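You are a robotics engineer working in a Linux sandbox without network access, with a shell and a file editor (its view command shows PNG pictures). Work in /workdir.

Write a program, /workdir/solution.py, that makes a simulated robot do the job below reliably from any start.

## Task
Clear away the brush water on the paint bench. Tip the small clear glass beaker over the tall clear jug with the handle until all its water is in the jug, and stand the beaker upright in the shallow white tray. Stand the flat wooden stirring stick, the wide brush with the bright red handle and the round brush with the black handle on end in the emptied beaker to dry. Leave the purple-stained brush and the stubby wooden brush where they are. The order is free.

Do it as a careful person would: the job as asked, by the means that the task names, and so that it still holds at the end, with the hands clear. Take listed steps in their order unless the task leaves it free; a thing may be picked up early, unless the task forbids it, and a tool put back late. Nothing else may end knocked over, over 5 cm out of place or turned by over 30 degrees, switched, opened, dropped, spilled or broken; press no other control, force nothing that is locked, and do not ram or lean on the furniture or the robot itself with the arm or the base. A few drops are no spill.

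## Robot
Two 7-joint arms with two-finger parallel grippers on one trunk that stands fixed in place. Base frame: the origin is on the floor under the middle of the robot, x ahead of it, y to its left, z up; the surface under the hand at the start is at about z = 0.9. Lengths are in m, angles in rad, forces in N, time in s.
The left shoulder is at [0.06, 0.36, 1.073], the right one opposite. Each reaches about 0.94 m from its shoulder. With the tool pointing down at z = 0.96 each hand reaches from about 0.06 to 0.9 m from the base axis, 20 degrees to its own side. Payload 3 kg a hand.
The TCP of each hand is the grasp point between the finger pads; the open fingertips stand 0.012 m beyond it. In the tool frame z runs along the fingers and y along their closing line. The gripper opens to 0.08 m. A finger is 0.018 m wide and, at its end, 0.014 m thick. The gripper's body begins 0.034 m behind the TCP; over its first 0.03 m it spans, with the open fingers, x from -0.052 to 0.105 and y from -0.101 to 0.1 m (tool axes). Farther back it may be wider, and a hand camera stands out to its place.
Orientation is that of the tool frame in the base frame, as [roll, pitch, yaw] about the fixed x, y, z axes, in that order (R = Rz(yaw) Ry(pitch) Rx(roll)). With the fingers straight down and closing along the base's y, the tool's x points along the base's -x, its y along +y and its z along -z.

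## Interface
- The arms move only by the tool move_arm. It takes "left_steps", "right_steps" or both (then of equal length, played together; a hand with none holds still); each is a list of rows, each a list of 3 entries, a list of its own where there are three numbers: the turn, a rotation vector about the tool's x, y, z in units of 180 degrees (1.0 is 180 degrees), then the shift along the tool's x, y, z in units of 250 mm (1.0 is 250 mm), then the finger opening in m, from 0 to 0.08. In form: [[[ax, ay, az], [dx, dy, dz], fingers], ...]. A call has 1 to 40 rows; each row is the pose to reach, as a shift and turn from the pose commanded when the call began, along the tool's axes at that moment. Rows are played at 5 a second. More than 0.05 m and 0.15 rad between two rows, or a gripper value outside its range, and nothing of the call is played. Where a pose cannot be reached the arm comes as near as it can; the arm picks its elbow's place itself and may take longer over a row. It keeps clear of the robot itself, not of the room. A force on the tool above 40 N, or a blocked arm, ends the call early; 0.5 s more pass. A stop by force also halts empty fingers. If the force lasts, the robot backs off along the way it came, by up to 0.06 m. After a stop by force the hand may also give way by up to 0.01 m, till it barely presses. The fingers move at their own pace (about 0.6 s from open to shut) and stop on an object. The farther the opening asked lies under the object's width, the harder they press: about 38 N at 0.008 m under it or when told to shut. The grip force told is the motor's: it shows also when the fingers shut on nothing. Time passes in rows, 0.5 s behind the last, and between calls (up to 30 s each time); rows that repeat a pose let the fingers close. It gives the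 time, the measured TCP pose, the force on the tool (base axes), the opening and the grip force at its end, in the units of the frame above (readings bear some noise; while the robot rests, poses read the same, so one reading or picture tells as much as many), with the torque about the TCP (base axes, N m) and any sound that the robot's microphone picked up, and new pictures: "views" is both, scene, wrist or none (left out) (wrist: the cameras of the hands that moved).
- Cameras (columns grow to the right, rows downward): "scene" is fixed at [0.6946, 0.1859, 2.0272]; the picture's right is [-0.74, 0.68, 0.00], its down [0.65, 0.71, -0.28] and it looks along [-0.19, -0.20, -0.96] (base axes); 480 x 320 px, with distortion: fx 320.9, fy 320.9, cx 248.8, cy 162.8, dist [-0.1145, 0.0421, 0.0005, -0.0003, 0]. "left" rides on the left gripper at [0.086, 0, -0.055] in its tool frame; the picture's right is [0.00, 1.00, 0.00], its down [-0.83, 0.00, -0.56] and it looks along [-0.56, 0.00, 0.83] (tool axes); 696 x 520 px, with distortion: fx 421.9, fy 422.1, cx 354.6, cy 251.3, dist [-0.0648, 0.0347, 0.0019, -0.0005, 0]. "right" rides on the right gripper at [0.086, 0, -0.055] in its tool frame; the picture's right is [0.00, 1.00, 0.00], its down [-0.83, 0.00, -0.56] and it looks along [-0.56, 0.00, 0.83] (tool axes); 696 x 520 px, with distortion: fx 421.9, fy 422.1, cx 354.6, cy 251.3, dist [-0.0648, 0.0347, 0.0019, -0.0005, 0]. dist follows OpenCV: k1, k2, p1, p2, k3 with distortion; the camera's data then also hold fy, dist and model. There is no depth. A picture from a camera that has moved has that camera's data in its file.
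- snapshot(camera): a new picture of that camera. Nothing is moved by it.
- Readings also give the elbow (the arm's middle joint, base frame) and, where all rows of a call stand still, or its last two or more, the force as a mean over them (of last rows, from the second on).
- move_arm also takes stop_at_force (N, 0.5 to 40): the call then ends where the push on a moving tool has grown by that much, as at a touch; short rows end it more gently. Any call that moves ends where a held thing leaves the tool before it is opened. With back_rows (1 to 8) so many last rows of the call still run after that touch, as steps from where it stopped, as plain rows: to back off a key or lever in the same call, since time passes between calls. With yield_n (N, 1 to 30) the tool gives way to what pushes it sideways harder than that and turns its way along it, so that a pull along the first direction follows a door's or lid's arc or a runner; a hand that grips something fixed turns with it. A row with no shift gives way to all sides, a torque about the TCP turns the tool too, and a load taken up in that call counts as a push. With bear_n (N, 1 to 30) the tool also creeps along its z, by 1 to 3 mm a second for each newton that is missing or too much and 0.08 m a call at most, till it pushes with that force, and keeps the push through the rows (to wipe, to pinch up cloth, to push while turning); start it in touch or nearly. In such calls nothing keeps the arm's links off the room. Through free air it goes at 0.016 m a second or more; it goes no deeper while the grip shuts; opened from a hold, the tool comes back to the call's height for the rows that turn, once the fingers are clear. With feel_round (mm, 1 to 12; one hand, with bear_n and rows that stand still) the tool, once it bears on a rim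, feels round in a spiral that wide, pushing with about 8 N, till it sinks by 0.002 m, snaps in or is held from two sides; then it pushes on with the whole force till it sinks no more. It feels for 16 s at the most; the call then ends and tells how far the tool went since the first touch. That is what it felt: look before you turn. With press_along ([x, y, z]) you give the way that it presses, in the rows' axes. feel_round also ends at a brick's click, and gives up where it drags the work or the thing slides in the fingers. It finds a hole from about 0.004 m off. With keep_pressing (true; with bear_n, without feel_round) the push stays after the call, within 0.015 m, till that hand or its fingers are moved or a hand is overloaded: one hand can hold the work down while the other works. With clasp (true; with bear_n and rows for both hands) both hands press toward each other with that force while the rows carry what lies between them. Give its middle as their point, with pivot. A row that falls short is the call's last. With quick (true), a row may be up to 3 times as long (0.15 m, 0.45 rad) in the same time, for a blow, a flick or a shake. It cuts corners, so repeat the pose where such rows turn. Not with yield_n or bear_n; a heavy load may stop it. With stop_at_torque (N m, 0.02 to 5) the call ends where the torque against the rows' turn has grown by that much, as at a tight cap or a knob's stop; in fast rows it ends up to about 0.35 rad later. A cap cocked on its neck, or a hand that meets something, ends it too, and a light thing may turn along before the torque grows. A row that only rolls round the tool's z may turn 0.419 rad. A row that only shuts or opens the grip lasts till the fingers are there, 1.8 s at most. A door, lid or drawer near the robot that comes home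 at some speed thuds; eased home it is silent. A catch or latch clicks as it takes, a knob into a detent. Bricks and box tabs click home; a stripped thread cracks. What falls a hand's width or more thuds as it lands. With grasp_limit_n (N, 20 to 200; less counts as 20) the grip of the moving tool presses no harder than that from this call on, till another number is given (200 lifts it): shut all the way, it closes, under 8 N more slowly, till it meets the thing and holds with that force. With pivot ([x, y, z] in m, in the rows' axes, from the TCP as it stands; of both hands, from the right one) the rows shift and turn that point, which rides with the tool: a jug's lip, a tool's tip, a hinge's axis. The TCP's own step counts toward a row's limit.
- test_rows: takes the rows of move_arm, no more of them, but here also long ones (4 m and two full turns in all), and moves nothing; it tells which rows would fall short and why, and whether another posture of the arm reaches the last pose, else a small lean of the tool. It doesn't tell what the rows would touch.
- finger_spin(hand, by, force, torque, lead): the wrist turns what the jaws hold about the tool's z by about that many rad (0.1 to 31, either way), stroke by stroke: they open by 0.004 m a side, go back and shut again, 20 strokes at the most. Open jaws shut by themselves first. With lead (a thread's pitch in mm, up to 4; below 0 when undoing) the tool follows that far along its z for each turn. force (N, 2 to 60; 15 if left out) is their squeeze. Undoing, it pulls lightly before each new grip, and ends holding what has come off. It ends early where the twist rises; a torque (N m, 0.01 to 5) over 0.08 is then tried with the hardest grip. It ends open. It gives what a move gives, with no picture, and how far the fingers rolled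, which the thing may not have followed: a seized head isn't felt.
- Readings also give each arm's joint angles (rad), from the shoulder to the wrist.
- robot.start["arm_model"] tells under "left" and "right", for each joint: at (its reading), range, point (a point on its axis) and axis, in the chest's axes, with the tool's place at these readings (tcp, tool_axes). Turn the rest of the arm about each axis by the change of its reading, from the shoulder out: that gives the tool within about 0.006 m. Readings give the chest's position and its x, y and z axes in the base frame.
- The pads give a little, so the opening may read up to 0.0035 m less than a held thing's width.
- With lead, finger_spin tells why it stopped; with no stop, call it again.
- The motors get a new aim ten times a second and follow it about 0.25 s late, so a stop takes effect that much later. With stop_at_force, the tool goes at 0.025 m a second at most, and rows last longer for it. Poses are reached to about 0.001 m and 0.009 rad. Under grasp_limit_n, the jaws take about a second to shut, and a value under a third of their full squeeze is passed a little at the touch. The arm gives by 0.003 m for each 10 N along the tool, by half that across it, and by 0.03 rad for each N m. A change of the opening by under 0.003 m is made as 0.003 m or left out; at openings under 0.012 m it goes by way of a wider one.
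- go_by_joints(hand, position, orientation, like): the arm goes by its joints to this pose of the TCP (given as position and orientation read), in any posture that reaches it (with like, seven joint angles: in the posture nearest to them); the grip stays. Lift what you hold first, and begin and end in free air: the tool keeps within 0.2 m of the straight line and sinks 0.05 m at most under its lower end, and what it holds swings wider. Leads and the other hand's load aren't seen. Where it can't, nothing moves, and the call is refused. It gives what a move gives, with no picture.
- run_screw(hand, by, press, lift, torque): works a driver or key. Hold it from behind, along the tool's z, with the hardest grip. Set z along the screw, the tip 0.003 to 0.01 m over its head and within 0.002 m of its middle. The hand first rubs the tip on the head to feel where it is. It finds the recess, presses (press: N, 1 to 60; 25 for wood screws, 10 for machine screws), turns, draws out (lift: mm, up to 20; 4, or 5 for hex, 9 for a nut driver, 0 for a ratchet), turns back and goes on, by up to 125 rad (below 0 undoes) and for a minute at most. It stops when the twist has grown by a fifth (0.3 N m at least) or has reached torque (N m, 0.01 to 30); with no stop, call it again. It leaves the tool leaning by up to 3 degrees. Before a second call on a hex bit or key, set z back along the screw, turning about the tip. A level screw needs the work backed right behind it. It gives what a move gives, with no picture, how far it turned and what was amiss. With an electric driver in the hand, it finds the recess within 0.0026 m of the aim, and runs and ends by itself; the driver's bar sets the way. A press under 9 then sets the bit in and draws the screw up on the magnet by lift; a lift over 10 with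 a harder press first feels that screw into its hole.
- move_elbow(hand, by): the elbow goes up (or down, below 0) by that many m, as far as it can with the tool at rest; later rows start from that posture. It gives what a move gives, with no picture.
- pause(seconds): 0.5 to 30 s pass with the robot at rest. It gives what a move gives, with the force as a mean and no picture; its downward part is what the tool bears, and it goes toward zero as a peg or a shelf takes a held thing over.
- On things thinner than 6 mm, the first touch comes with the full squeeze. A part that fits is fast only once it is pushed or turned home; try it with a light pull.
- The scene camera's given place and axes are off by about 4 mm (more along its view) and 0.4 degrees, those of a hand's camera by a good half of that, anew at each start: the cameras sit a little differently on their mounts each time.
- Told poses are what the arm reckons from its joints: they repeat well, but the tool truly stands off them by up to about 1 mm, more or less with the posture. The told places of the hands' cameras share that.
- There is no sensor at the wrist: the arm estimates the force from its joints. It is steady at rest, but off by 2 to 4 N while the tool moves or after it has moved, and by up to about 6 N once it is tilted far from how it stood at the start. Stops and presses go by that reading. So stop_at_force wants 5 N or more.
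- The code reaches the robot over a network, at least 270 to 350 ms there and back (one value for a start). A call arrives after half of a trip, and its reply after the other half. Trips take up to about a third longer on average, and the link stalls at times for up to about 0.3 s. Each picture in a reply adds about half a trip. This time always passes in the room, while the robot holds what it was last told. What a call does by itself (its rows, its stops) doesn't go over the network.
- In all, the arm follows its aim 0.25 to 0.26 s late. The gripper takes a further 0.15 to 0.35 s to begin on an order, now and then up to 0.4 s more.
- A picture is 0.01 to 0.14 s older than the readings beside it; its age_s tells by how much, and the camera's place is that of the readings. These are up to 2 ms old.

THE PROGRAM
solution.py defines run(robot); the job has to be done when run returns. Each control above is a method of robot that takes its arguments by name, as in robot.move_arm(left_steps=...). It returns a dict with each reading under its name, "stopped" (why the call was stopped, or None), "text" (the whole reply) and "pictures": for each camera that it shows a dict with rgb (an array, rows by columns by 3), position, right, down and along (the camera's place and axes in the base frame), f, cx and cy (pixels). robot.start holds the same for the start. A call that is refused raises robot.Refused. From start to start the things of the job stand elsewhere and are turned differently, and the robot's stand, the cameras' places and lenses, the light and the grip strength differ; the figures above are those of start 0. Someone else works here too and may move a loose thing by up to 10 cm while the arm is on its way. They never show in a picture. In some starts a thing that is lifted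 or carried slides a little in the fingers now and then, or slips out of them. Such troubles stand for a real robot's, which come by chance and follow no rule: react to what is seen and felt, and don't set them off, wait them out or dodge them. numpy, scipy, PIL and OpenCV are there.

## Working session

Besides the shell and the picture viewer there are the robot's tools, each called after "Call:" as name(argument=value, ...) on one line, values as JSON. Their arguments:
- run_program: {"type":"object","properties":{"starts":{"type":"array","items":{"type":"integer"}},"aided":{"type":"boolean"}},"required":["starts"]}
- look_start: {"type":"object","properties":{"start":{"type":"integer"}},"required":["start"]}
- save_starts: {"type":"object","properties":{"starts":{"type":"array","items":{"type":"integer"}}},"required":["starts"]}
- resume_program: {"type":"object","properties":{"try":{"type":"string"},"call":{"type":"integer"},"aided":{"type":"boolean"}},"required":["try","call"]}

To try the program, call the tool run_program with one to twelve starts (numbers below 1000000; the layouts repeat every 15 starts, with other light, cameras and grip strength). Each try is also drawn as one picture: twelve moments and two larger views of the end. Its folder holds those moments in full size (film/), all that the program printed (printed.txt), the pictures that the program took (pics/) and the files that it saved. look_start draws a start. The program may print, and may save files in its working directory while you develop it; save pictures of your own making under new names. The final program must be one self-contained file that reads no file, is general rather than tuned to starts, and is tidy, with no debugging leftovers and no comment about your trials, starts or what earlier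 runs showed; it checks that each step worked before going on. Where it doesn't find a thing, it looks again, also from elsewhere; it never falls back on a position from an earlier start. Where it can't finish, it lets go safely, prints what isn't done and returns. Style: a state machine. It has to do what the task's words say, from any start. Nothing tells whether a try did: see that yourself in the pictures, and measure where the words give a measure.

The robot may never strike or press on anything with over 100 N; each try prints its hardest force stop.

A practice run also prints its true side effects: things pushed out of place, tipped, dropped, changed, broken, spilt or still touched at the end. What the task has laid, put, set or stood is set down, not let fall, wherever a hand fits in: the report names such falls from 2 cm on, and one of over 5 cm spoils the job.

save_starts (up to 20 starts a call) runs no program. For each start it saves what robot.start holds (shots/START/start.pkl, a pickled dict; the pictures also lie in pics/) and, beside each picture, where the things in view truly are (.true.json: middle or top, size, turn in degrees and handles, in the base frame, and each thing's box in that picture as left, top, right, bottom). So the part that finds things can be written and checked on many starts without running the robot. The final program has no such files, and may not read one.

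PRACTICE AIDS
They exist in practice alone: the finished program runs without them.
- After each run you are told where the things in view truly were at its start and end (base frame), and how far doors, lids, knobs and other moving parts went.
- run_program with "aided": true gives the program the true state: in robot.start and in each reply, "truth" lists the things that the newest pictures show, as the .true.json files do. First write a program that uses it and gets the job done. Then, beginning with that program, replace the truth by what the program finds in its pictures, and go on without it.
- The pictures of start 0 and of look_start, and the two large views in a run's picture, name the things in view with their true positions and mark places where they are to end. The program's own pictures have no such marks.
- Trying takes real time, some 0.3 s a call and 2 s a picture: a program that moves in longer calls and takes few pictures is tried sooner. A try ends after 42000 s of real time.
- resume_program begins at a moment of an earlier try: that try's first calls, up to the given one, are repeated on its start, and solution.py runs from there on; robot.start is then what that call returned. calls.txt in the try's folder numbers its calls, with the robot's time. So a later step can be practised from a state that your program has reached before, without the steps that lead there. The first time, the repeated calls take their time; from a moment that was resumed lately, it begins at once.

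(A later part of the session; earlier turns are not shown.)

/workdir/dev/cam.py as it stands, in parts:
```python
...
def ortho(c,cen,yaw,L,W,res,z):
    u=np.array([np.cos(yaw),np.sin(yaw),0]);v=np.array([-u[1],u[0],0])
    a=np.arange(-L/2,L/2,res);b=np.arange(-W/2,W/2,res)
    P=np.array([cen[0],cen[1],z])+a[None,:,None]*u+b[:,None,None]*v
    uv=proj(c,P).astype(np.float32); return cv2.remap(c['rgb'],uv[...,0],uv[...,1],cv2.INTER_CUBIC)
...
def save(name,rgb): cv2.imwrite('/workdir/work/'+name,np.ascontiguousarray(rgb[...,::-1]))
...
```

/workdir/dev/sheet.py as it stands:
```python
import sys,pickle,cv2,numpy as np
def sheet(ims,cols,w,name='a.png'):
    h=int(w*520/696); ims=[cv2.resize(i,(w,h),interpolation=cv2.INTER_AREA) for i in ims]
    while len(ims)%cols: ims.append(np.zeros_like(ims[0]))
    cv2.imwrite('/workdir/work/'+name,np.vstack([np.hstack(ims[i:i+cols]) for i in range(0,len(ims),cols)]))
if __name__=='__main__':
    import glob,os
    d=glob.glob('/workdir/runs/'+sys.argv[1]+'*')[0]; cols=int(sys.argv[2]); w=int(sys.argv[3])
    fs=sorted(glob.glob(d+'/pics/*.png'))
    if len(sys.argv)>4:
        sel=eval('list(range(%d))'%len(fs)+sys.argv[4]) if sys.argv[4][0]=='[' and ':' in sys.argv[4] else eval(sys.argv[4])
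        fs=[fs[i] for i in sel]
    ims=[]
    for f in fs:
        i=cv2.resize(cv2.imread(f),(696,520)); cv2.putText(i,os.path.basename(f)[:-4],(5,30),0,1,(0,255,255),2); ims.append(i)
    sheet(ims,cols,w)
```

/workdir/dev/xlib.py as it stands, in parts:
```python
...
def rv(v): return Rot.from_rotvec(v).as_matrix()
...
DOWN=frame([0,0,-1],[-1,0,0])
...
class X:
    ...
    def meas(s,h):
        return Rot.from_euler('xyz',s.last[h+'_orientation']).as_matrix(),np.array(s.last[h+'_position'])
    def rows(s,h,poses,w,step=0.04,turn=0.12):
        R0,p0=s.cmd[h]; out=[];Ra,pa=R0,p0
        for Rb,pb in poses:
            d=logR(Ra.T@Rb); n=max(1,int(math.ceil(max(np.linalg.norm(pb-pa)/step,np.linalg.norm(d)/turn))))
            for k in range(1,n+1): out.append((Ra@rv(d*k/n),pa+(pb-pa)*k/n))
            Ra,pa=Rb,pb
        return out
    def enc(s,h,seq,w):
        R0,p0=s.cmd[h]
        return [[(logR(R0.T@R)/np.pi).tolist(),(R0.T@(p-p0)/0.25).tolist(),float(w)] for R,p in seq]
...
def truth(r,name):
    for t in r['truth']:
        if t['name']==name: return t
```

View /workdir/work/a.png

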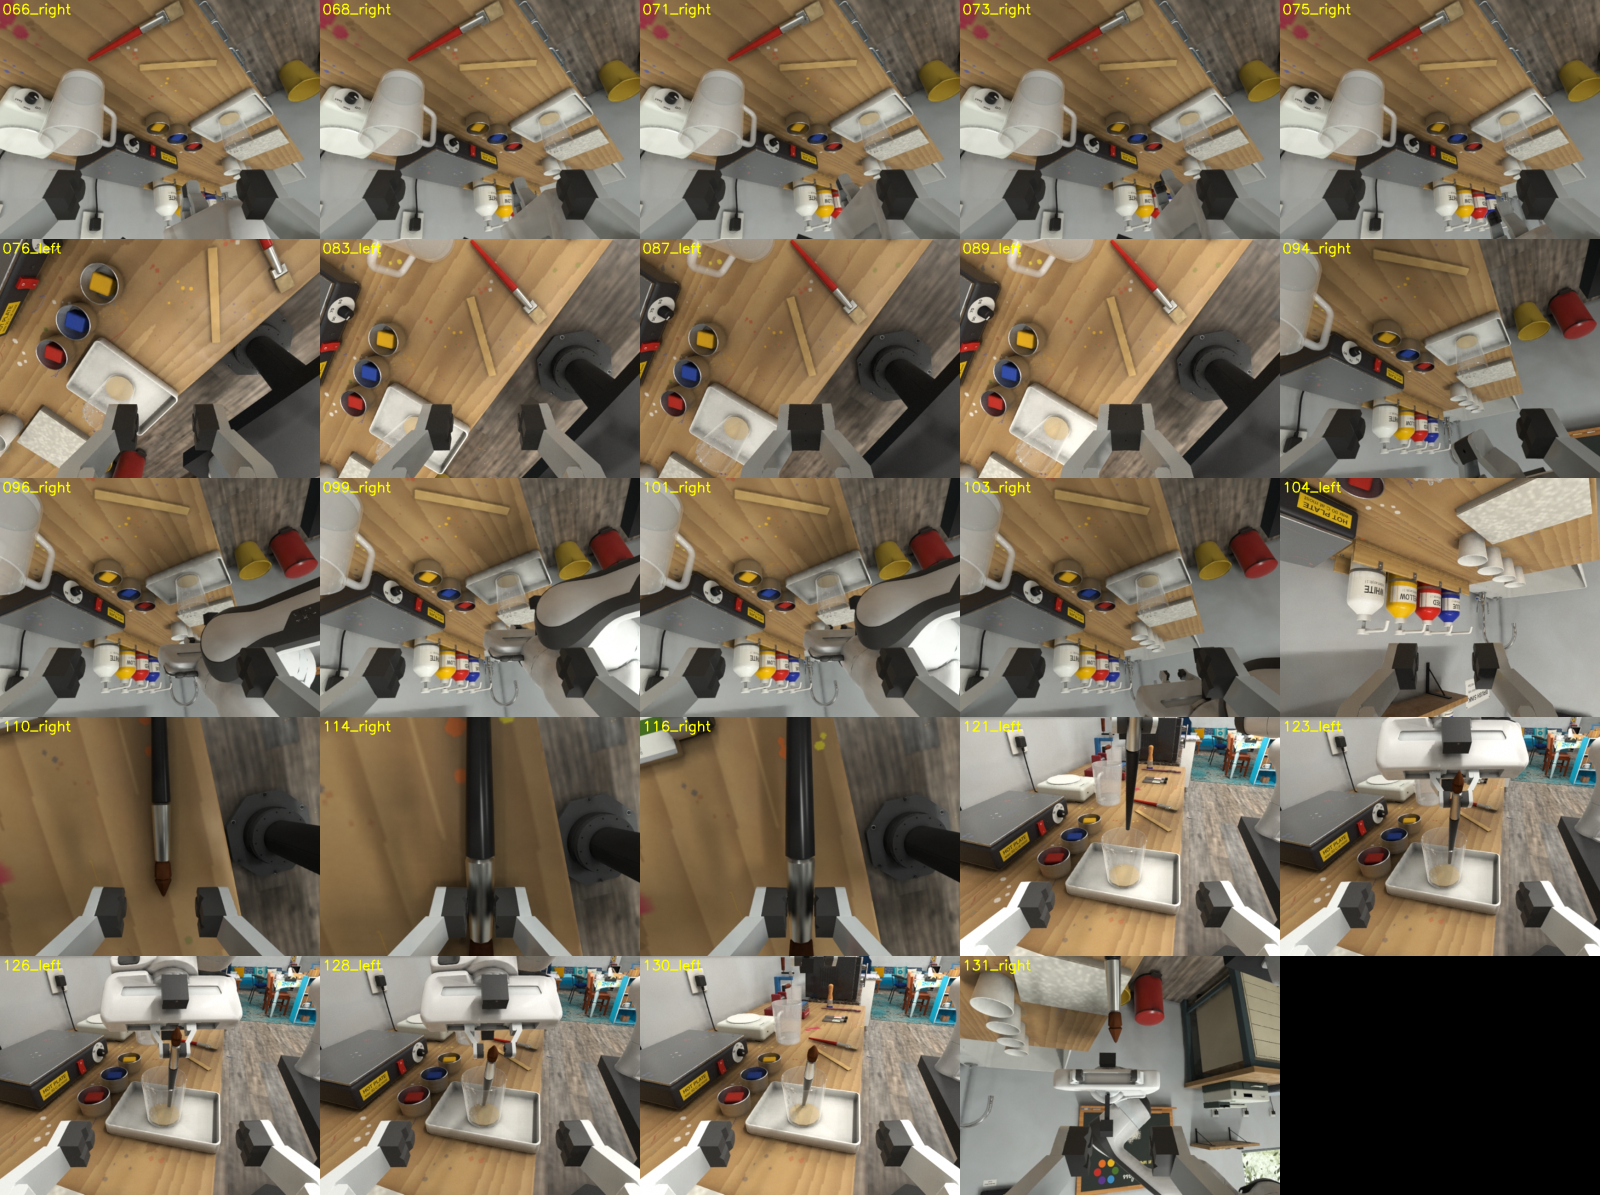

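```bash
cd /workdir/dev && cat > e4.py <<'EOF'
def run(robot):
    x=X(robot); T=[robot.start['truth']]
    def tilt(d): return rv(np.array([0,np.radians(d),0]))@DOWN
    for (pr,tr),(pl,tl) in [(((0.5,-0.52,1.28),5),((0.48,-0.03,1.28),5)),(((0.66,-0.45,1.24),8),((0.62,0.1,1.24),5)),(((0.65,-0.22,1.24),8),((0.62,0.32,1.24),12)),(((0.48,-0.08,1.28),5),((0.5,0.42,1.28),5)),(((0.48,-0.3,1.28),5),((0.48,0.2,1.28),5))]:
        a=x.rows('right',[(tilt(tr),np.array(pr))],0); b=x.rows('left',[(tilt(tl),np.array(pl))],0)
        n=max(len(a),len(b)); a+=[a[-1]]*(n-len(a)); b+=[b[-1]]*(n-len(b))
        x.last=robot.move_arm(right_steps=x.enc('right',a,0.08),left_steps=x.enc('left',b,0.08),views='wrist')
        x.cmd['right']=a[-1]; x.cmd['left']=b[-1]; T.append(x.last['truth'])
        print(x.last['stopped'],np.round(x.meas('right')[1]-pr,3),np.round(x.meas('left')[1]-pl,3),[p['age_s'] for p in x.last['pictures'].values()])
    pickle.dump(T,open('truth.pkl','wb'))
    r=robot.go_by_joints(hand='left',position=[0.5,0.3,1.25],orientation=[3.14159,0,0.3],like=[0.1,-0.3,0,2.0,0,1.5,-2.8]); print(r['text'])
EOF
cat xlib.py e4.py > ../solution.py
```

```text
(no output)
```

Call:
run_program(starts=[15], aided=true)

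```text
start 15: the program ran to its end; ended at 21 s after 6 calls; force stops 0; side effects: none; picture: runs/005_start15/film.png
truly, at the start (base frame, m): glue size beaker middle [0.705, -0.27, 0.945], turned 8.0 degrees; water jug middle [0.742, -0.091, 0.97], turned 90.0 degrees; white paint tray top [0.57, 0.251, 0.903], turned -177.0 degrees; stirring stick middle [0.563, -0.005, 0.902], turned 139.0 degrees; size beaker top [0.705, -0.27, 0.904], turned 8.0 degrees; wide wash brush middle [0.58, -0.118, 0.907], turned 166.0 degrees; big round brush middle [0.508, -0.331, 0.907], turned 77.0 degrees
truly, at the end (base frame, m): glue size beaker middle [0.705, -0.27, 0.945], turned 8.0 degrees; water jug middle [0.742, -0.091, 0.97], turned 90.0 degrees; white paint tray top [0.57, 0.251, 0.903], turned -177.0 degrees; stirring stick middle [0.563, -0.005, 0.902], turned 139.0 degrees; size beaker top [0.705, -0.27, 0.904], turned 8.0 degrees; wide wash brush middle [0.58, -0.118, 0.907], turned 166.0 degrees; big round brush middle [0.508, -0.331, 0.907], turned 77.0 degrees; paint tray middle [0.57, 0.251, 0.912], turned -177.0 degrees; red wax tin middle [0.72, 0.27, 0.918], turned 180.0 degrees; small canvas middle [0.58, 0.51, 0.909], turned -90.0 degrees; nearly spent green tube middle [0.612, -0.4, 0.908], turned -90.0 degrees; blue wax tin middle [0.72, 0.185, 0.918], turned 180.0 degrees; nearly spent red tube middle [0.612, -0.46, 0.908], turned -90.0 degrees; yellow wax tin middle [0.72, 0.1, 0.918], turned 180.0 degrees
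truly, parts that move: tube wringer sled slides from 0 (shut) to 75 (open) mm: 0 at the start, 0 to 0 on the way, 0 at the end; tube wringer crank turns from 0 (shut) to 720 (open) degrees: 0 at the start, 0 to 0 on the way, 0 at the end; wax warmer dial turns from 0 (shut) to 120 (open) degrees: 0 at the start, 0 to 0 on the way, 0 at the end; tube wringer roller turns from 0 (shut) to 200 (open) degrees: 0 at the start, 0 to 0 on the way, 0 at the end; stirrer speed dial turns from 0 (shut) to 120 (open) degrees: 0 at the start, 0 to 0 on the way, 0 at the end; wax warmer switch turns from -7 (shut) to 7 (open) degrees: -7 at the start, -7 to -7 on the way, -7 at the end
None [0.001 0.001 0.   ] [0. 0. 0.] [0.117, 0.111]
None [ 0.001  0.002 -0.001] [ 0.001  0.001 -0.001] [0.119, 0.114]
None [ 0.    -0.001  0.001] [ 0.001 -0.001 -0.   ] [0.105, 0.099]
None [ 0.001  0.    -0.   ] [0. 0. 0.] [0.111, 0.105]
None [0.001 0.002 0.001] [0.    0.002 0.   ] [0.107, 0.101]
time: 21.2
left_position: [0.5001, 0.3003, 1.2503]
left_orientation: [3.138, -0.002, 0.3]
left_contact_force: [0.8, 0.1, 0.0]
left_torque: [0.02, 0.06, 0.09]
left_gripper_width: 0.08
left_finger_force: 0.1
left_joint angles: [0.157, -0.356, -0.019, 1.988, -0.003, 1.508, -2.702]
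left_elbow: [0.028, 0.367, 1.3979]
right_position: [0.4806, -0.2977, 1.2806]
right_orientation: [-3.14, -0.086, 3.14]
right_contact_force: [1.3, 1.9, 1.3]
right_torque: [-0.2, 0.22, -0.05]
right_gripper_width: 0.08
right_finger_force: 0.0
right_joint angles: [0.211, -0.335, -0.056, 1.871, -0.005, 1.689, 0.161]
right_elbow: [0.0351, -0.3699, 1.3989]
chest position: [-0.0002, -0.0002, 1.0729]
chest axes: [[1.0, 0.0, 0.0], [0.0, 1.0, 0.0], [0.0, 0.0, 1.0]]
```

```bash
cd /workdir/dev && sed -i '/go_by_joints/d; /print(x.last/d' e4.py && cat xlib.py e4.py > ../solution.py
```

```text
(no output)
```

Call:
run_program(starts=[16,17,18,19,20,21,22,23,24,25,26,27], aided=true)

```text
start 16: the program ran to its end; ended at 12 s after 5 calls; force stops 0; side effects: none; picture: runs/006_start16/film.png
truly, at the start (base frame, m): glue size beaker middle [0.914, -0.305, 0.945], turned -39.0 degrees; water jug middle [0.769, -0.052, 0.97], turned 42.0 degrees; white paint tray top [0.625, 0.348, 0.903], turned 0.0 degrees; stirring stick middle [0.545, 0.095, 0.902], turned 103.0 degrees; size beaker top [0.914, -0.305, 0.904], turned -39.0 degrees; wide wash brush middle [0.575, -0.103, 0.907], turned 157.0 degrees; big round brush middle [0.584, -0.238, 0.907], turned 24.0 degrees
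truly, at the end (base frame, m): glue size beaker middle [0.914, -0.305, 0.945], turned -39.0 degrees; water jug middle [0.769, -0.052, 0.97], turned 42.0 degrees; white paint tray top [0.625, 0.348, 0.903], turned 0.0 degrees; stirring stick middle [0.545, 0.095, 0.902], turned 103.0 degrees; size beaker top [0.914, -0.305, 0.904], turned -39.0 degrees; wide wash brush middle [0.575, -0.103, 0.907], turned 157.0 degrees; big round brush middle [0.584, -0.238, 0.907], turned 24.0 degrees; paint tray middle [0.625, 0.348, 0.912], turned 0.0 degrees; nearly spent green tube middle [0.662, -0.4, 0.908], turned -90.0 degrees; nearly spent red tube middle [0.662, -0.46, 0.908], turned -90.0 degrees
truly, parts that move: tube wringer sled slides from 0 (shut) to 75 (open) mm: 0 at the start, 0 to 0 on the way, 0 at the end; wax warmer dial turns from 0 (shut) to 120 (open) degrees: 0 at the start, 0 to 0 on the way, 0 at the end; tube wringer crank turns from 0 (shut) to 720 (open) degrees: 0 at the start, 0 to 0 on the way, 0 at the end; stirrer speed dial turns from 0 (shut) to 120 (open) degrees: 0 at the start, 0 to 0 on the way, 0 at the end; wax warmer switch turns from -7 (shut) to 7 (open) degrees: -7 at the start, -7 to -7 on the way, -7 at the end

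start 17: the program ran to its end; ended at 14 s after 5 calls; force stops 0; side effects: none; picture: runs/006_start17/film.png
truly, at the start (base frame, m): glue size beaker middle [0.779, -0.213, 0.945], turned 100.0 degrees; water jug middle [0.719, 0.052, 0.97], turned 59.0 degrees; white paint tray top [0.572, 0.331, 0.903], turned -112.0 degrees; stirring stick middle [0.519, 0.062, 0.902], turned -18.0 degrees; size beaker top [0.779, -0.213, 0.904], turned 100.0 degrees; wide wash brush middle [0.532, -0.05, 0.907], turned 151.0 degrees; big round brush middle [0.533, -0.239, 0.907], turned -176.0 degrees
truly, at the end (base frame, m): glue size beaker middle [0.779, -0.213, 0.945], turned 100.0 degrees; water jug middle [0.719, 0.052, 0.97], turned 59.0 degrees; white paint tray top [0.572, 0.331, 0.903], turned -112.0 degrees; stirring stick middle [0.519, 0.062, 0.902], turned -18.0 degrees; size beaker top [0.779, -0.213, 0.904], turned 100.0 degrees; wide wash brush middle [0.532, -0.05, 0.907], turned 151.0 degrees; big round brush middle [0.533, -0.239, 0.907], turned -176.0 degrees; nearly spent green tube middle [0.612, -0.3, 0.908], turned -90.0 degrees; nearly spent red tube middle [0.612, -0.36, 0.908], turned -90.0 degrees; paint tray middle [0.572, 0.331, 0.912], turned -112.0 degrees; yellow wax tin middle [0.72, 0.2, 0.918], turned -180.0 degrees; blue wax tin middle [0.72, 0.285, 0.918], turned -180.0 degrees
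truly, parts that move: tube wringer crank turns from 0 (shut) to 720 (open) degrees: 0 at the start, 0 to 0 on the way, 0 at the end; tube wringer sled slides from 0 (shut) to 75 (open) mm: 0 at the start, 0 to 0 on the way, 0 at the end; wax warmer dial turns from 0 (shut) to 120 (open) degrees: 0 at the start, 0 to 0 on the way, 0 at the end; tube wringer roller turns from 0 (shut) to 200 (open) degrees: 0 at the start, 0 to 0 on the way, 0 at the end; wax warmer switch turns from -7 (shut) to 7 (open) degrees: -7 at the start, -7 to -7 on the way, -7 at the end; stirrer speed dial turns from 0 (shut) to 120 (open) degrees: 0 at the start, 0 to 0 on the way, 0 at the end

start 18: the program ran to its end; ended at 14 s after 5 calls; force stops 0; side effects: none; picture: runs/006_start18/film.png
truly, at the start (base frame, m): glue size beaker middle [0.875, -0.3, 0.945], turned 61.0 degrees; water jug middle [0.717, -0.13, 0.97], turned 48.0 degrees; white paint tray top [0.55, 0.24, 0.903], turned 68.0 degrees; stirring stick middle [0.519, -0.028, 0.902], turned -173.0 degrees; size beaker top [0.875, -0.3, 0.904], turned 61.0 degrees; wide wash brush middle [0.521, -0.179, 0.907], turned -82.0 degrees; big round brush middle [0.537, -0.36, 0.907], turned -180.0 degrees; paint tray middle [0.55, 0.24, 0.912], turned 68.0 degrees
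truly, at the end (base frame, m): glue size beaker middle [0.875, -0.3, 0.945], turned 61.0 degrees; water jug middle [0.717, -0.13, 0.97], turned 48.0 degrees; white paint tray top [0.55, 0.24, 0.903], turned 68.0 degrees; stirring stick middle [0.519, -0.028, 0.902], turned -173.0 degrees; size beaker top [0.875, -0.3, 0.904], turned 61.0 degrees; wide wash brush middle [0.521, -0.179, 0.907], turned -82.0 degrees; big round brush middle [0.537, -0.36, 0.907], turned -180.0 degrees; paint tray middle [0.55, 0.24, 0.912], turned 68.0 degrees; nearly spent green tube middle [0.612, -0.4, 0.908], turned -90.0 degrees; nearly spent red tube middle [0.612, -0.46, 0.908], turned -90.0 degrees; blue wax tin middle [0.72, 0.185, 0.918], turned -180.0 degrees; red wax tin middle [0.72, 0.27, 0.918], turned -180.0 degrees; yellow wax tin middle [0.72, 0.1, 0.918], turned -180.0 degrees
truly, parts that move: tube wringer sled slides from 0 (shut) to 75 (open) mm: 0 at the start, 0 to 0 on the way, 0 at the end; tube wringer crank turns from 0 (shut) to 720 (open) degrees: 0 at the start, 0 to 0 on the way, 0 at the end; wax warmer dial turns from 0 (shut) to 120 (open) degrees: 0 at the start, 0 to 0 on the way, 0 at the end; tube wringer roller turns from 0 (shut) to 200 (open) degrees: 0 at the start, 0 to 0 on the way, 0 at the end; stirrer speed dial turns from 0 (shut) to 120 (open) degrees: 0 at the start, 0 to 0 on the way, 0 at the end; wax warmer switch turns from -7 (shut) to 7 (open) degrees: -7 at the start, -7 to -7 on the way, -7 at the end

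start 19: the program ran to its end; ended at 14 s after 5 calls; force stops 0; side effects: none; picture: runs/006_start19/film.png
truly, at the start (base frame, m): glue size beaker middle [0.551, -0.211, 0.945], turned 82.0 degrees; water jug middle [0.736, -0.185, 0.97], turned 0.0 degrees; white paint tray top [0.612, 0.178, 0.903], turned -108.0 degrees; stirring stick middle [0.57, -0.03, 0.902], turned 6.0 degrees; size beaker top [0.551, -0.211, 0.904], turned 82.0 degrees; wide wash brush middle [0.581, -0.152, 0.907], turned 9.0 degrees; big round brush middle [0.552, -0.422, 0.907], turned -113.0 degrees
truly, at the end (base frame, m): glue size beaker middle [0.551, -0.211, 0.945], turned 82.0 degrees; water jug middle [0.736, -0.185, 0.97], turned 0.0 degrees; white paint tray top [0.612, 0.178, 0.903], turned -108.0 degrees; stirring stick middle [0.57, -0.03, 0.902], turned 6.0 degrees; size beaker top [0.551, -0.211, 0.904], turned 82.0 degrees; wide wash brush middle [0.581, -0.152, 0.907], turned 9.0 degrees; big round brush middle [0.552, -0.422, 0.907], turned -113.0 degrees; paint tray middle [0.612, 0.178, 0.912], turned -108.0 degrees; nearly spent green tube middle [0.662, -0.4, 0.908], turned -90.0 degrees; nearly spent red tube middle [0.662, -0.46, 0.908], turned -90.0 degrees
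truly, parts that move: tube wringer sled slides from 0 (shut) to 75 (open) mm: 0 at the start, 0 to 0 on the way, 0 at the end; wax warmer dial turns from 0 (shut) to 120 (open) degrees: 0 at the start, 0 to 0 on the way, 0 at the end; stirrer speed dial turns from 0 (shut) to 120 (open) degrees: 0 at the start, 0 to 0 on the way, 0 at the end; wax warmer switch turns from -7 (shut) to 7 (open) degrees: -7 at the start, -7 to -7 on the way, -7 at the end

start 20: the program ran to its end; ended at 12 s after 5 calls; force stops 0; side effects: none; picture: runs/006_start20/film.png
truly, at the start (base frame, m): glue size beaker middle [0.68, -0.235, 0.945], turned -97.0 degrees; water jug middle [0.749, 0.02, 0.97], turned 96.0 degrees; white paint tray top [0.556, 0.17, 0.903], turned 171.0 degrees; stirring stick middle [0.521, 0.026, 0.902], turned 178.0 degrees; size beaker top [0.68, -0.235, 0.904], turned -97.0 degrees; wide wash brush middle [0.518, -0.232, 0.907], turned -40.0 degrees; big round brush middle [0.537, -0.31, 0.907], turned -180.0 degrees; paint tray middle [0.556, 0.17, 0.912], turned 171.0 degrees
truly, at the end (base frame, m): glue size beaker middle [0.68, -0.235, 0.945], turned -97.0 degrees; water jug middle [0.749, 0.02, 0.97], turned 96.0 degrees; white paint tray top [0.556, 0.17, 0.903], turned 171.0 degrees; stirring stick middle [0.521, 0.026, 0.902], turned 178.0 degrees; size beaker top [0.68, -0.235, 0.904], turned -97.0 degrees; wide wash brush middle [0.518, -0.232, 0.907], turned -40.0 degrees; big round brush middle [0.537, -0.31, 0.907], turned -180.0 degrees; paint tray middle [0.556, 0.17, 0.912], turned 171.0 degrees; nearly spent green tube middle [0.612, -0.35, 0.908], turned -90.0 degrees; nearly spent red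 tube middle [0.612, -0.41, 0.908], turned -90.0 degrees; blue wax tin middle [0.72, 0.235, 0.918], turned -180.0 degrees; yellow wax tin middle [0.72, 0.15, 0.918], turned -180.0 degrees
truly, parts that move: tube wringer sled slides from 0 (shut) to 75 (open) mm: 0 at the start, 0 to 0 on the way, 0 at the end; tube wringer crank turns from 0 (shut) to 720 (open) degrees: 0 at the start, 0 to 0 on the way, 0 at the end; wax warmer dial turns from 0 (shut) to 120 (open) degrees: 0 at the start, 0 to 0 on the way, 0 at the end; stirrer speed dial turns from 0 (shut) to 120 (open) degrees: 0 at the start, 0 to 0 on the way, 0 at the end; wax warmer switch turns from -7 (shut) to 7 (open) degrees: -7 at the start, -7 to -7 on the way, -7 at the end

start 21: the program ran to its end; ended at 15 s after 5 calls; force stops 0; side effects: none; picture: runs/006_start21/film.png
truly, at the start (base frame, m): glue size beaker middle [0.813, -0.302, 0.945], turned -170.0 degrees; water jug middle [0.685, -0.116, 0.97], turned -102.0 degrees; white paint tray top [0.623, 0.234, 0.903], turned -80.0 degrees; stirring stick middle [0.562, -0.045, 0.902], turned -122.0 degrees; size beaker top [0.813, -0.302, 0.904], turned -170.0 degrees; wide wash brush middle [0.579, -0.289, 0.907], turned 32.0 degrees; big round brush middle [0.611, -0.574, 0.907], turned 180.0 degrees
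truly, at the end (base frame, m): glue size beaker middle [0.813, -0.302, 0.945], turned -170.0 degrees; water jug middle [0.685, -0.116, 0.97], turned -102.0 degrees; white paint tray top [0.623, 0.234, 0.903], turned -80.0 degrees; stirring stick middle [0.562, -0.045, 0.902], turned -122.0 degrees; size beaker top [0.813, -0.302, 0.904], turned -170.0 degrees; wide wash brush middle [0.579, -0.289, 0.907], turned 32.0 degrees; big round brush middle [0.611, -0.574, 0.907], turned 180.0 degrees; paint tray middle [0.623, 0.234, 0.912], turned -80.0 degrees; nearly spent green tube middle [0.662, -0.4, 0.908], turned -90.0 degrees
truly, parts that move: tube wringer sled slides from 0 (shut) to 75 (open) mm: 0 at the start, 0 to 0 on the way, 0 at the end; wax warmer dial turns from 0 (shut) to 120 (open) degrees: 0 at the start, 0 to 0 on the way, 0 at the end; stirrer speed dial turns from 0 (shut) to 120 (open) degrees: 0 at the start, 0 to 0 on the way, 0 at the end; wax warmer switch turns from -7 (shut) to 7 (open) degrees: -7 at the start, -7 to -7 on the way, -7 at the end

start 22: the program ran to its end; ended at 14 s after 5 calls; force stops 0; side effects: none; picture: runs/006_start22/film.png
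truly, at the start (base frame, m): glue size beaker middle [0.757, -0.26, 0.945], turned 163.0 degrees; water jug middle [0.725, -0.09, 0.97], turned -2.0 degrees; white paint tray top [0.549, 0.28, 0.903], turned -120.0 degrees; stirring stick middle [0.534, -0.014, 0.902], turned -49.0 degrees; size beaker top [0.757, -0.26, 0.904], turned 163.0 degrees; wide wash brush middle [0.568, -0.21, 0.907], turned -76.0 degrees; big round brush middle [0.503, -0.442, 0.907], turned -64.0 degrees
truly, at the end (base frame, m): glue size beaker middle [0.757, -0.26, 0.945], turned 163.0 degrees; water jug middle [0.725, -0.09, 0.97], turned -2.0 degrees; white paint tray top [0.549, 0.28, 0.903], turned -120.0 degrees; stirring stick middle [0.534, -0.014, 0.902], turned -49.0 degrees; size beaker top [0.757, -0.26, 0.904], turned 163.0 degrees; wide wash brush middle [0.568, -0.21, 0.907], turned -76.0 degrees; big round brush middle [0.503, -0.442, 0.907], turned -64.0 degrees; paint tray middle [0.549, 0.28, 0.912], turned -120.0 degrees; nearly spent green tube middle [0.612, -0.4, 0.908], turned -90.0 degrees; nearly spent red tube middle [0.612, -0.46, 0.908], turned -90.0 degrees; blue wax tin middle [0.72, 0.185, 0.918], turned 180.0 degrees; red wax tin middle [0.72, 0.27, 0.918], turned 180.0 degrees; yellow wax tin middle [0.72, 0.1, 0.918], turned 180.0 degrees
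truly, parts that move: tube wringer sled slides from 0 (shut) to 75 (open) mm: 0 at the start, 0 to 0 on the way, 0 at the end; tube wringer crank turns from 0 (shut) to 720 (open) degrees: 0 at the start, 0 to 0 on the way, 0 at the end; wax warmer dial turns from 0 (shut) to 120 (open) degrees: 0 at the start, 0 to 0 on the way, 0 at the end; tube wringer roller turns from 0 (shut) to 200 (open) degrees: 0 at the start, 0 to 0 on the way, 0 at the end; stirrer speed dial turns from 0 (shut) to 120 (open) degrees: 0 at the start, 0 to 0 on the way, 0 at the end; wax warmer switch turns from -7 (shut) to 7 (open) degrees: -7 at the start, -7 to -7 on the way, -7 at the end

start 23: the program ran to its end; ended at 15 s after 5 calls; force stops 0; side effects: none; picture: runs/006_start23/film.png
truly, at the start (base frame, m): glue size beaker middle [0.714, -0.325, 0.945], turned -9.0 degrees; water jug middle [0.743, -0.109, 0.97], turned 93.0 degrees; white paint tray top [0.557, 0.18, 0.903], turned 115.0 degrees; stirring stick middle [0.52, -0.086, 0.902], turned 24.0 degrees; size beaker top [0.714, -0.325, 0.904], turned -9.0 degrees; wide wash brush middle [0.53, -0.14, 0.907], turned 180.0 degrees; big round brush middle [0.537, -0.2, 0.907], turned 180.0 degrees; nearly spent green tube middle [0.612, -0.4, 0.908], turned -90.0 degrees
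truly, at the end (base frame, m): glue size beaker middle [0.714, -0.325, 0.945], turned -9.0 degrees; water jug middle [0.743, -0.109, 0.97], turned 93.0 degrees; white paint tray top [0.557, 0.18, 0.903], turned 115.0 degrees; stirring stick middle [0.52, -0.086, 0.902], turned 24.0 degrees; size beaker top [0.714, -0.325, 0.904], turned -9.0 degrees; wide wash brush middle [0.53, -0.14, 0.907], turned 180.0 degrees; big round brush middle [0.537, -0.2, 0.907], turned 180.0 degrees; paint tray middle [0.557, 0.18, 0.912], turned 115.0 degrees; nearly spent green tube middle [0.612, -0.4, 0.908], turned -90.0 degrees; nearly spent red tube middle [0.612, -0.46, 0.908], turned -90.0 degrees; blue wax tin middle [0.72, 0.185, 0.918], turned 180.0 degrees; red wax tin middle [0.72, 0.27, 0.918], turned 180.0 degrees
truly, parts that move: tube wringer sled slides from 0 (shut) to 75 (open) mm: 0 at the start, 0 to 0 on the way, 0 at the end; tube wringer crank turns from 0 (shut) to 720 (open) degrees: 0 at the start, 0 to 0 on the way, 0 at the end; wax warmer dial turns from 0 (shut) to 120 (open) degrees: 0 at the start, 0 to 0 on the way, 0 at the end; tube wringer roller turns from 0 (shut) to 200 (open) degrees: 0 at the start, 0 to 0 on the way, 0 at the end; stirrer speed dial turns from 0 (shut) to 120 (open) degrees: 0 at the start, 0 to 0 on the way, 0 at the end; wax warmer switch turns from -7 (shut) to 7 (open) degrees: -7 at the start, -7 to -7 on the way, -7 at the end

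start 24: the program ran to its end; ended at 14 s after 5 calls; force stops 0; side effects: none; picture: runs/006_start24/film.png
truly, at the start (base frame, m): glue size beaker middle [0.575, -0.214, 0.945], turned -70.0 degrees; water jug middle [0.727, -0.131, 0.97], turned 72.0 degrees; white paint tray top [0.583, 0.297, 0.903], turned -79.0 degrees; stirring stick middle [0.522, 0.072, 0.902], turned -174.0 degrees; size beaker top [0.575, -0.214, 0.904], turned -70.0 degrees; wide wash brush middle [0.529, -0.002, 0.907], turned 156.0 degrees; big round brush middle [0.537, -0.31, 0.907], turned 180.0 degrees; nearly spent green tube middle [0.612, -0.35, 0.908], turned -90.0 degrees; nearly spent red tube middle [0.612, -0.41, 0.908], turned -90.0 degrees
truly, at the end (base frame, m): glue size beaker middle [0.575, -0.214, 0.945], turned -70.0 degrees; water jug middle [0.727, -0.131, 0.97], turned 72.0 degrees; white paint tray top [0.583, 0.297, 0.903], turned -79.0 degrees; stirring stick middle [0.522, 0.072, 0.902], turned -174.0 degrees; size beaker top [0.575, -0.214, 0.904], turned -70.0 degrees; wide wash brush middle [0.529, -0.002, 0.907], turned 156.0 degrees; big round brush middle [0.537, -0.31, 0.907], turned 180.0 degrees; paint tray middle [0.583, 0.297, 0.912], turned -79.0 degrees; nearly spent green tube middle [0.612, -0.35, 0.908], turned -90.0 degrees; nearly spent red tube middle [0.612, -0.41, 0.908], turned -90.0 degrees; blue wax tin middle [0.72, 0.235, 0.918], turned 180.0 degrees; yellow wax tin middle [0.72, 0.15, 0.918], turned 180.0 degrees
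truly, parts that move: tube wringer sled slides from 0 (shut) to 75 (open) mm: 0 at the start, 0 to 0 on the way, 0 at the end; tube wringer crank turns from 0 (shut) to 720 (open) degrees: 0 at the start, 0 to 0 on the way, 0 at the end; wax warmer dial turns from 0 (shut) to 120 (open) degrees: 0 at the start, 0 to 0 on the way, 0 at the end; stirrer speed dial turns from 0 (shut) to 120 (open) degrees: 0 at the start, 0 to 0 on the way, 0 at the end; wax warmer switch turns from -7 (shut) to 7 (open) degrees: -7 at the start, -7 to -7 on the way, -7 at the end

start 25: the program ran to its end; ended at 13 s after 5 calls; force stops 0; side effects: none; picture: runs/006_start25/film.png
truly, at the start (base frame, m): glue size beaker middle [0.786, -0.233, 0.945], turned 104.0 degrees; water jug middle [0.721, -0.035, 0.97], turned -100.0 degrees; white paint tray top [0.559, 0.298, 0.903], turned 58.0 degrees; stirring stick middle [0.496, -0.017, 0.902], turned 101.0 degrees; size beaker top [0.786, -0.233, 0.904], turned 104.0 degrees; wide wash brush middle [0.562, -0.097, 0.907], turned 86.0 degrees; big round brush middle [0.5, -0.36, 0.907], turned 70.0 degrees
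truly, at the end (base frame, m): glue size beaker middle [0.786, -0.233, 0.945], turned 104.0 degrees; water jug middle [0.721, -0.035, 0.97], turned -100.0 degrees; white paint tray top [0.559, 0.298, 0.903], turned 58.0 degrees; stirring stick middle [0.496, -0.017, 0.902], turned 101.0 degrees; size beaker top [0.786, -0.233, 0.904], turned 104.0 degrees; wide wash brush middle [0.562, -0.097, 0.907], turned 86.0 degrees; big round brush middle [0.5, -0.36, 0.907], turned 70.0 degrees; paint tray middle [0.559, 0.298, 0.912], turned 58.0 degrees; nearly spent green tube middle [0.612, -0.3, 0.908], turned -90.0 degrees; nearly spent red tube middle [0.612, -0.36, 0.908], turned -90.0 degrees; yellow wax tin middle [0.72, 0.2, 0.918], turned -180.0 degrees; blue wax tin middle [0.72, 0.285, 0.918], turned -180.0 degrees
truly, parts that move: tube wringer crank turns from 0 (shut) to 720 (open) degrees: 0 at the start, 0 to 0 on the way, 0 at the end; tube wringer sled slides from 0 (shut) to 75 (open) mm: 0 at the start, 0 to 0 on the way, 0 at the end; wax warmer dial turns from 0 (shut) to 120 (open) degrees: 0 at the start, 0 to 0 on the way, 0 at the end; tube wringer roller turns from 0 (shut) to 200 (open) degrees: 0 at the start, 0 to 0 on the way, 0 at the end; wax warmer switch turns from -7 (shut) to 7 (open) degrees: -7 at the start, -7 to -7 on the way, -7 at the end; stirrer speed dial turns from 0 (shut) to 120 (open) degrees: 0 at the start, 0 to 0 on the way, 0 at the end

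start 26: the program ran to its end; ended at 15 s after 5 calls; force stops 0; side effects: none; picture: runs/006_start26/film.png
truly, at the start (base frame, m): glue size beaker middle [0.856, -0.273, 0.945], turned 109.0 degrees; water jug middle [0.71, -0.036, 0.97], turned 64.0 degrees; white paint tray top [0.57, 0.222, 0.903], turned -87.0 degrees; stirring stick middle [0.519, 0.036, 0.902], turned 175.0 degrees; size beaker top [0.856, -0.273, 0.904], turned 109.0 degrees; wide wash brush middle [0.525, -0.153, 0.907], turned 155.0 degrees; big round brush middle [0.536, -0.264, 0.907], turned 1.0 degrees
truly, at the end (base frame, m): glue size beaker middle [0.856, -0.273, 0.945], turned 109.0 degrees; water jug middle [0.71, -0.036, 0.97], turned 64.0 degrees; white paint tray top [0.57, 0.222, 0.903], turned -87.0 degrees; stirring stick middle [0.519, 0.036, 0.902], turned 175.0 degrees; size beaker top [0.856, -0.273, 0.904], turned 109.0 degrees; wide wash brush middle [0.525, -0.153, 0.907], turned 155.0 degrees; big round brush middle [0.536, -0.264, 0.907], turned 1.0 degrees; paint tray middle [0.57, 0.222, 0.912], turned -87.0 degrees; nearly spent green tube middle [0.612, -0.35, 0.908], turned -90.0 degrees; nearly spent red tube middle [0.612, -0.41, 0.908], turned -90.0 degrees; blue wax tin middle [0.72, 0.235, 0.918], turned -180.0 degrees; yellow wax tin middle [0.72, 0.15, 0.918], turned -180.0 degrees
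truly, parts that move: tube wringer sled slides from 0 (shut) to 75 (open) mm: 0 at the start, 0 to 0 on the way, 0 at the end; tube wringer crank turns from 0 (shut) to 720 (open) degrees: 0 at the start, 0 to 0 on the way, 0 at the end; wax warmer dial turns from 0 (shut) to 120 (open) degrees: 0 at the start, 0 to 0 on the way, 0 at the end; stirrer speed dial turns from 0 (shut) to 120 (open) degrees: 0 at the start, 0 to 0 on the way, 0 at the end; wax warmer switch turns from -7 (shut) to 7 (open) degrees: -7 at the start, -7 to -7 on the way, -7 at the end

start 27: the program ran to its end; ended at 15 s after 5 calls; force stops 0; side effects: none; picture: runs/006_start27/film.png
truly, at the start (base frame, m): glue size beaker middle [0.518, -0.284, 0.945], turned -99.0 degrees; water jug middle [0.628, -0.052, 0.97], turned 4.0 degrees; white paint tray top [0.56, 0.152, 0.903], turned -4.0 degrees; stirring stick middle [0.52, 0.039, 0.902], turned 178.0 degrees; size beaker top [0.518, -0.284, 0.904], turned -99.0 degrees; wide wash brush middle [0.499, -0.106, 0.907], turned -106.0 degrees; big round brush middle [0.537, -0.36, 0.907], turned -180.0 degrees; paint tray middle [0.56, 0.152, 0.912], turned -4.0 degrees
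truly, at the end (base frame, m): glue size beaker middle [0.518, -0.284, 0.945], turned -99.0 degrees; water jug middle [0.628, -0.052, 0.97], turned 4.0 degrees; white paint tray top [0.56, 0.152, 0.903], turned -4.0 degrees; stirring stick middle [0.52, 0.039, 0.902], turned 178.0 degrees; size beaker top [0.518, -0.284, 0.904], turned -99.0 degrees; wide wash brush middle [0.499, -0.106, 0.907], turned -106.0 degrees; big round brush middle [0.537, -0.36, 0.907], turned -180.0 degrees; paint tray middle [0.56, 0.152, 0.912], turned -4.0 degrees; nearly spent green tube middle [0.612, -0.4, 0.908], turned -90.0 degrees; nearly spent red tube middle [0.612, -0.46, 0.908], turned -90.0 degrees; blue wax tin middle [0.72, 0.185, 0.918], turned -180.0 degrees; red wax tin middle [0.72, 0.27, 0.918], turned -180.0 degrees
truly, parts that move: tube wringer sled slides from 0 (shut) to 75 (open) mm: 0 at the start, 0 to 0 on the way, 0 at the end; tube wringer crank turns from 0 (shut) to 720 (open) degrees: 0 at the start, 0 to 0 on the way, 0 at the end; wax warmer dial turns from 0 (shut) to 120 (open) degrees: 0 at the start, 0 to 0 on the way, 0 at the end; stirrer speed dial turns from 0 (shut) to 120 (open) degrees: 0 at the start, 0 to 0 on the way, 0 at the end; wax warmer switch turns from -7 (shut) to 7 (open) degrees: -7 at the start, -7 to -7 on the way, -7 at the end
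```

Call:
run_program(starts=[28,29], aided=true)

```text
start 28: the program ran to its end; ended at 14 s after 5 calls; force stops 0; side effects: none; picture: runs/007_start28/film.png
truly, at the start (base frame, m): glue size beaker middle [0.631, -0.265, 0.945], turned 54.0 degrees; water jug middle [0.66, 0.02, 0.97], turned 90.0 degrees; white paint tray top [0.531, 0.279, 0.903], turned -86.0 degrees; stirring stick middle [0.522, 0.097, 0.902], turned 36.0 degrees; size beaker top [0.631, -0.265, 0.904], turned 54.0 degrees; wide wash brush middle [0.524, -0.135, 0.907], turned -30.0 degrees; big round brush middle [0.49, -0.302, 0.907], turned 104.0 degrees
truly, at the end (base frame, m): glue size beaker middle [0.631, -0.265, 0.945], turned 54.0 degrees; water jug middle [0.66, 0.02, 0.97], turned 90.0 degrees; white paint tray top [0.531, 0.279, 0.903], turned -86.0 degrees; stirring stick middle [0.522, 0.097, 0.902], turned 36.0 degrees; size beaker top [0.631, -0.265, 0.904], turned 54.0 degrees; wide wash brush middle [0.524, -0.135, 0.907], turned -30.0 degrees; big round brush middle [0.49, -0.302, 0.907], turned 104.0 degrees; paint tray middle [0.531, 0.279, 0.912], turned -86.0 degrees; nearly spent green tube middle [0.612, -0.35, 0.908], turned -90.0 degrees; nearly spent red tube middle [0.612, -0.41, 0.908], turned -90.0 degrees; blue wax tin middle [0.72, 0.235, 0.918], turned 180.0 degrees; yellow wax tin middle [0.72, 0.15, 0.918], turned 180.0 degrees
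truly, parts that move: tube wringer sled slides from 0 (shut) to 75 (open) mm: 0 at the start, 0 to 0 on the way, 0 at the end; tube wringer crank turns from 0 (shut) to 720 (open) degrees: 0 at the start, 0 to 0 on the way, 0 at the end; wax warmer dial turns from 0 (shut) to 120 (open) degrees: 0 at the start, 0 to 0 on the way, 0 at the end; stirrer speed dial turns from 0 (shut) to 120 (open) degrees: 0 at the start, 0 to 0 on the way, 0 at the end; wax warmer switch turns from -7 (shut) to 7 (open) degrees: -7 at the start, -7 to -7 on the way, -7 at the end

start 29: the program ran to its end; ended at 15 s after 5 calls; force stops 0; side effects: none; picture: runs/007_start29/film.png
truly, at the start (base frame, m): glue size beaker middle [0.667, -0.128, 0.945], turned -66.0 degrees; water jug middle [0.684, 0.045, 0.97], turned 175.0 degrees; white paint tray top [0.569, 0.287, 0.903], turned -81.0 degrees; stirring stick middle [0.529, 0.094, 0.902], turned -56.0 degrees; size beaker top [0.667, -0.128, 0.904], turned -66.0 degrees; wide wash brush middle [0.526, -0.044, 0.907], turned -164.0 degrees; big round brush middle [0.572, -0.476, 0.907], turned 177.0 degrees
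truly, at the end (base frame, m): glue size beaker middle [0.667, -0.128, 0.945], turned -66.0 degrees; water jug middle [0.684, 0.045, 0.97], turned 175.0 degrees; white paint tray top [0.569, 0.287, 0.903], turned -81.0 degrees; stirring stick middle [0.529, 0.094, 0.902], turned -56.0 degrees; size beaker top [0.667, -0.128, 0.904], turned -66.0 degrees; wide wash brush middle [0.526, -0.044, 0.907], turned -164.0 degrees; big round brush middle [0.572, -0.476, 0.907], turned 177.0 degrees; paint tray middle [0.569, 0.287, 0.912], turned -81.0 degrees; nearly spent green tube middle [0.612, -0.3, 0.908], turned -90.0 degrees; nearly spent red tube middle [0.612, -0.36, 0.908], turned -90.0 degrees; yellow wax tin middle [0.72, 0.2, 0.918], turned 180.0 degrees; blue wax tin middle [0.72, 0.285, 0.918], turned 180.0 degrees
truly, parts that move: tube wringer crank turns from 0 (shut) to 720 (open) degrees: 0 at the start, 0 to 0 on the way, 0 at the end; tube wringer sled slides from 0 (shut) to 75 (open) mm: 0 at the start, 0 to 0 on the way, 0 at the end; wax warmer dial turns from 0 (shut) to 120 (open) degrees: 0 at the start, 0 to 0 on the way, 0 at the end; tube wringer roller turns from 0 (shut) to 200 (open) degrees: 0 at the start, 0 to 0 on the way, 0 at the end; wax warmer switch turns from -7 (shut) to 7 (open) degrees: -7 at the start, -7 to -7 on the way, -7 at the end; stirrer speed dial turns from 0 (shut) to 120 (open) degrees: 0 at the start, 0 to 0 on the way, 0 at the end
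```

```bash
cd /workdir/dev && cat > data.py <<'EOF'
import glob,json,pickle,cv2,numpy as np,os
def loadpic(f):
    c=json.load(open(f[:-4]+'.json')); c['rgb']=np.ascontiguousarray(cv2.imread(f)[...,::-1]); c['name']=os.path.basename(f)[:-4]; c['cam']=c['name'].split('_')[1]; return c
def tru(T):
    d={}
    for L in T:
        for t in L: d[t['name']]=t
    j=d['water jug']; a=np.radians(j['yaw'])
    o={'beaker':np.array(d['glue size beaker']['centre'][:2]),'jug':np.array(j['centre'][:2])-0.022*np.array([np.cos(a),np.sin(a)]),'handle':a,
       'tray':(np.array(d['white paint tray']['top'][:2]),np.radians(d['white paint tray']['yaw']))}
    for k,n in(('stick','stirring stick'),('wide','wide wash brush'),('round','big round brush')): o[k]=(np.array(d[n]['centre'][:2]),np.radians(d[n]['yaw']))
    return o
def survey(s):
    d=glob.glob(f'/workdir/runs/00[567]_start{s}')[0]
    return [loadpic(f) for f in sorted(glob.glob(d+'/pics/*.png')) if 'scene' not in f],tru(pickle.load(open(d+'/truth.pkl','rb')))
def start(s):
    d=f'/workdir/shots/{s}/pics/'
    return [loadpic(d+f'000_{c}.png') for c in('left','right')],tru([json.load(open(d+f'000_{c}.true.json'))['things'] for c in('scene','left','right')])
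EOF
cat > t2.py <<'EOF'
from data import *; from cam import *
for s in (15,19,22,27):
    P,T=survey(s); print(s)
    for c in P:
        o=ortho(c,(0.6,-0.05),0,0.16,0.3,0.002,0.9); m=o.sum(2)>0
        if m.mean()>0.9: print('  ',c['name'],np.median(o[m],0))
P,T=survey(16); ims=[]
for c in P[2:]:
    o=ortho(c,(0.7,-0.1),np.pi/2,1.3,0.62,0.002,0.9)[::-1]; ims.append(o)
save('a.png',np.vstack([np.hstack(ims[i:i+2]) for i in range(0,10,2)]))
EOF
python3 t2.py
```

```text
15
   000_left [159. 121.  79.]
   000_right [156. 128.  87.]
   001_left [143. 107.  70.]
   002_left [155. 119.  79.]
   005_right [152. 124.  85.]
   007_left [154. 118.  77.]
   007_right [155. 127.  87.]
19
   000_left [157. 126.  86.]
   001_left [140. 113.  77.]
   002_left [160. 131.  92.]
   005_right [160. 134.  93.]
   006_left [165. 134.  93.]
   006_right [174. 148. 103.]
22
   000_left [162. 128.  87.]
   001_left [162. 126.  85.]
   002_left [148. 118.  80.]
   005_right [162. 128.  86.]
   007_left [166. 132.  89.]
   007_right [173. 138.  92.]
27
   000_left [132. 102.  67.]
   000_right [170. 132.  81.]
   001_left [144. 112.  73.]
   002_left [150. 122.  87.]
   005_right [154. 119.  73.]
   007_left [142. 113.  77.]
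   007_right [171. 134.  84.]
```

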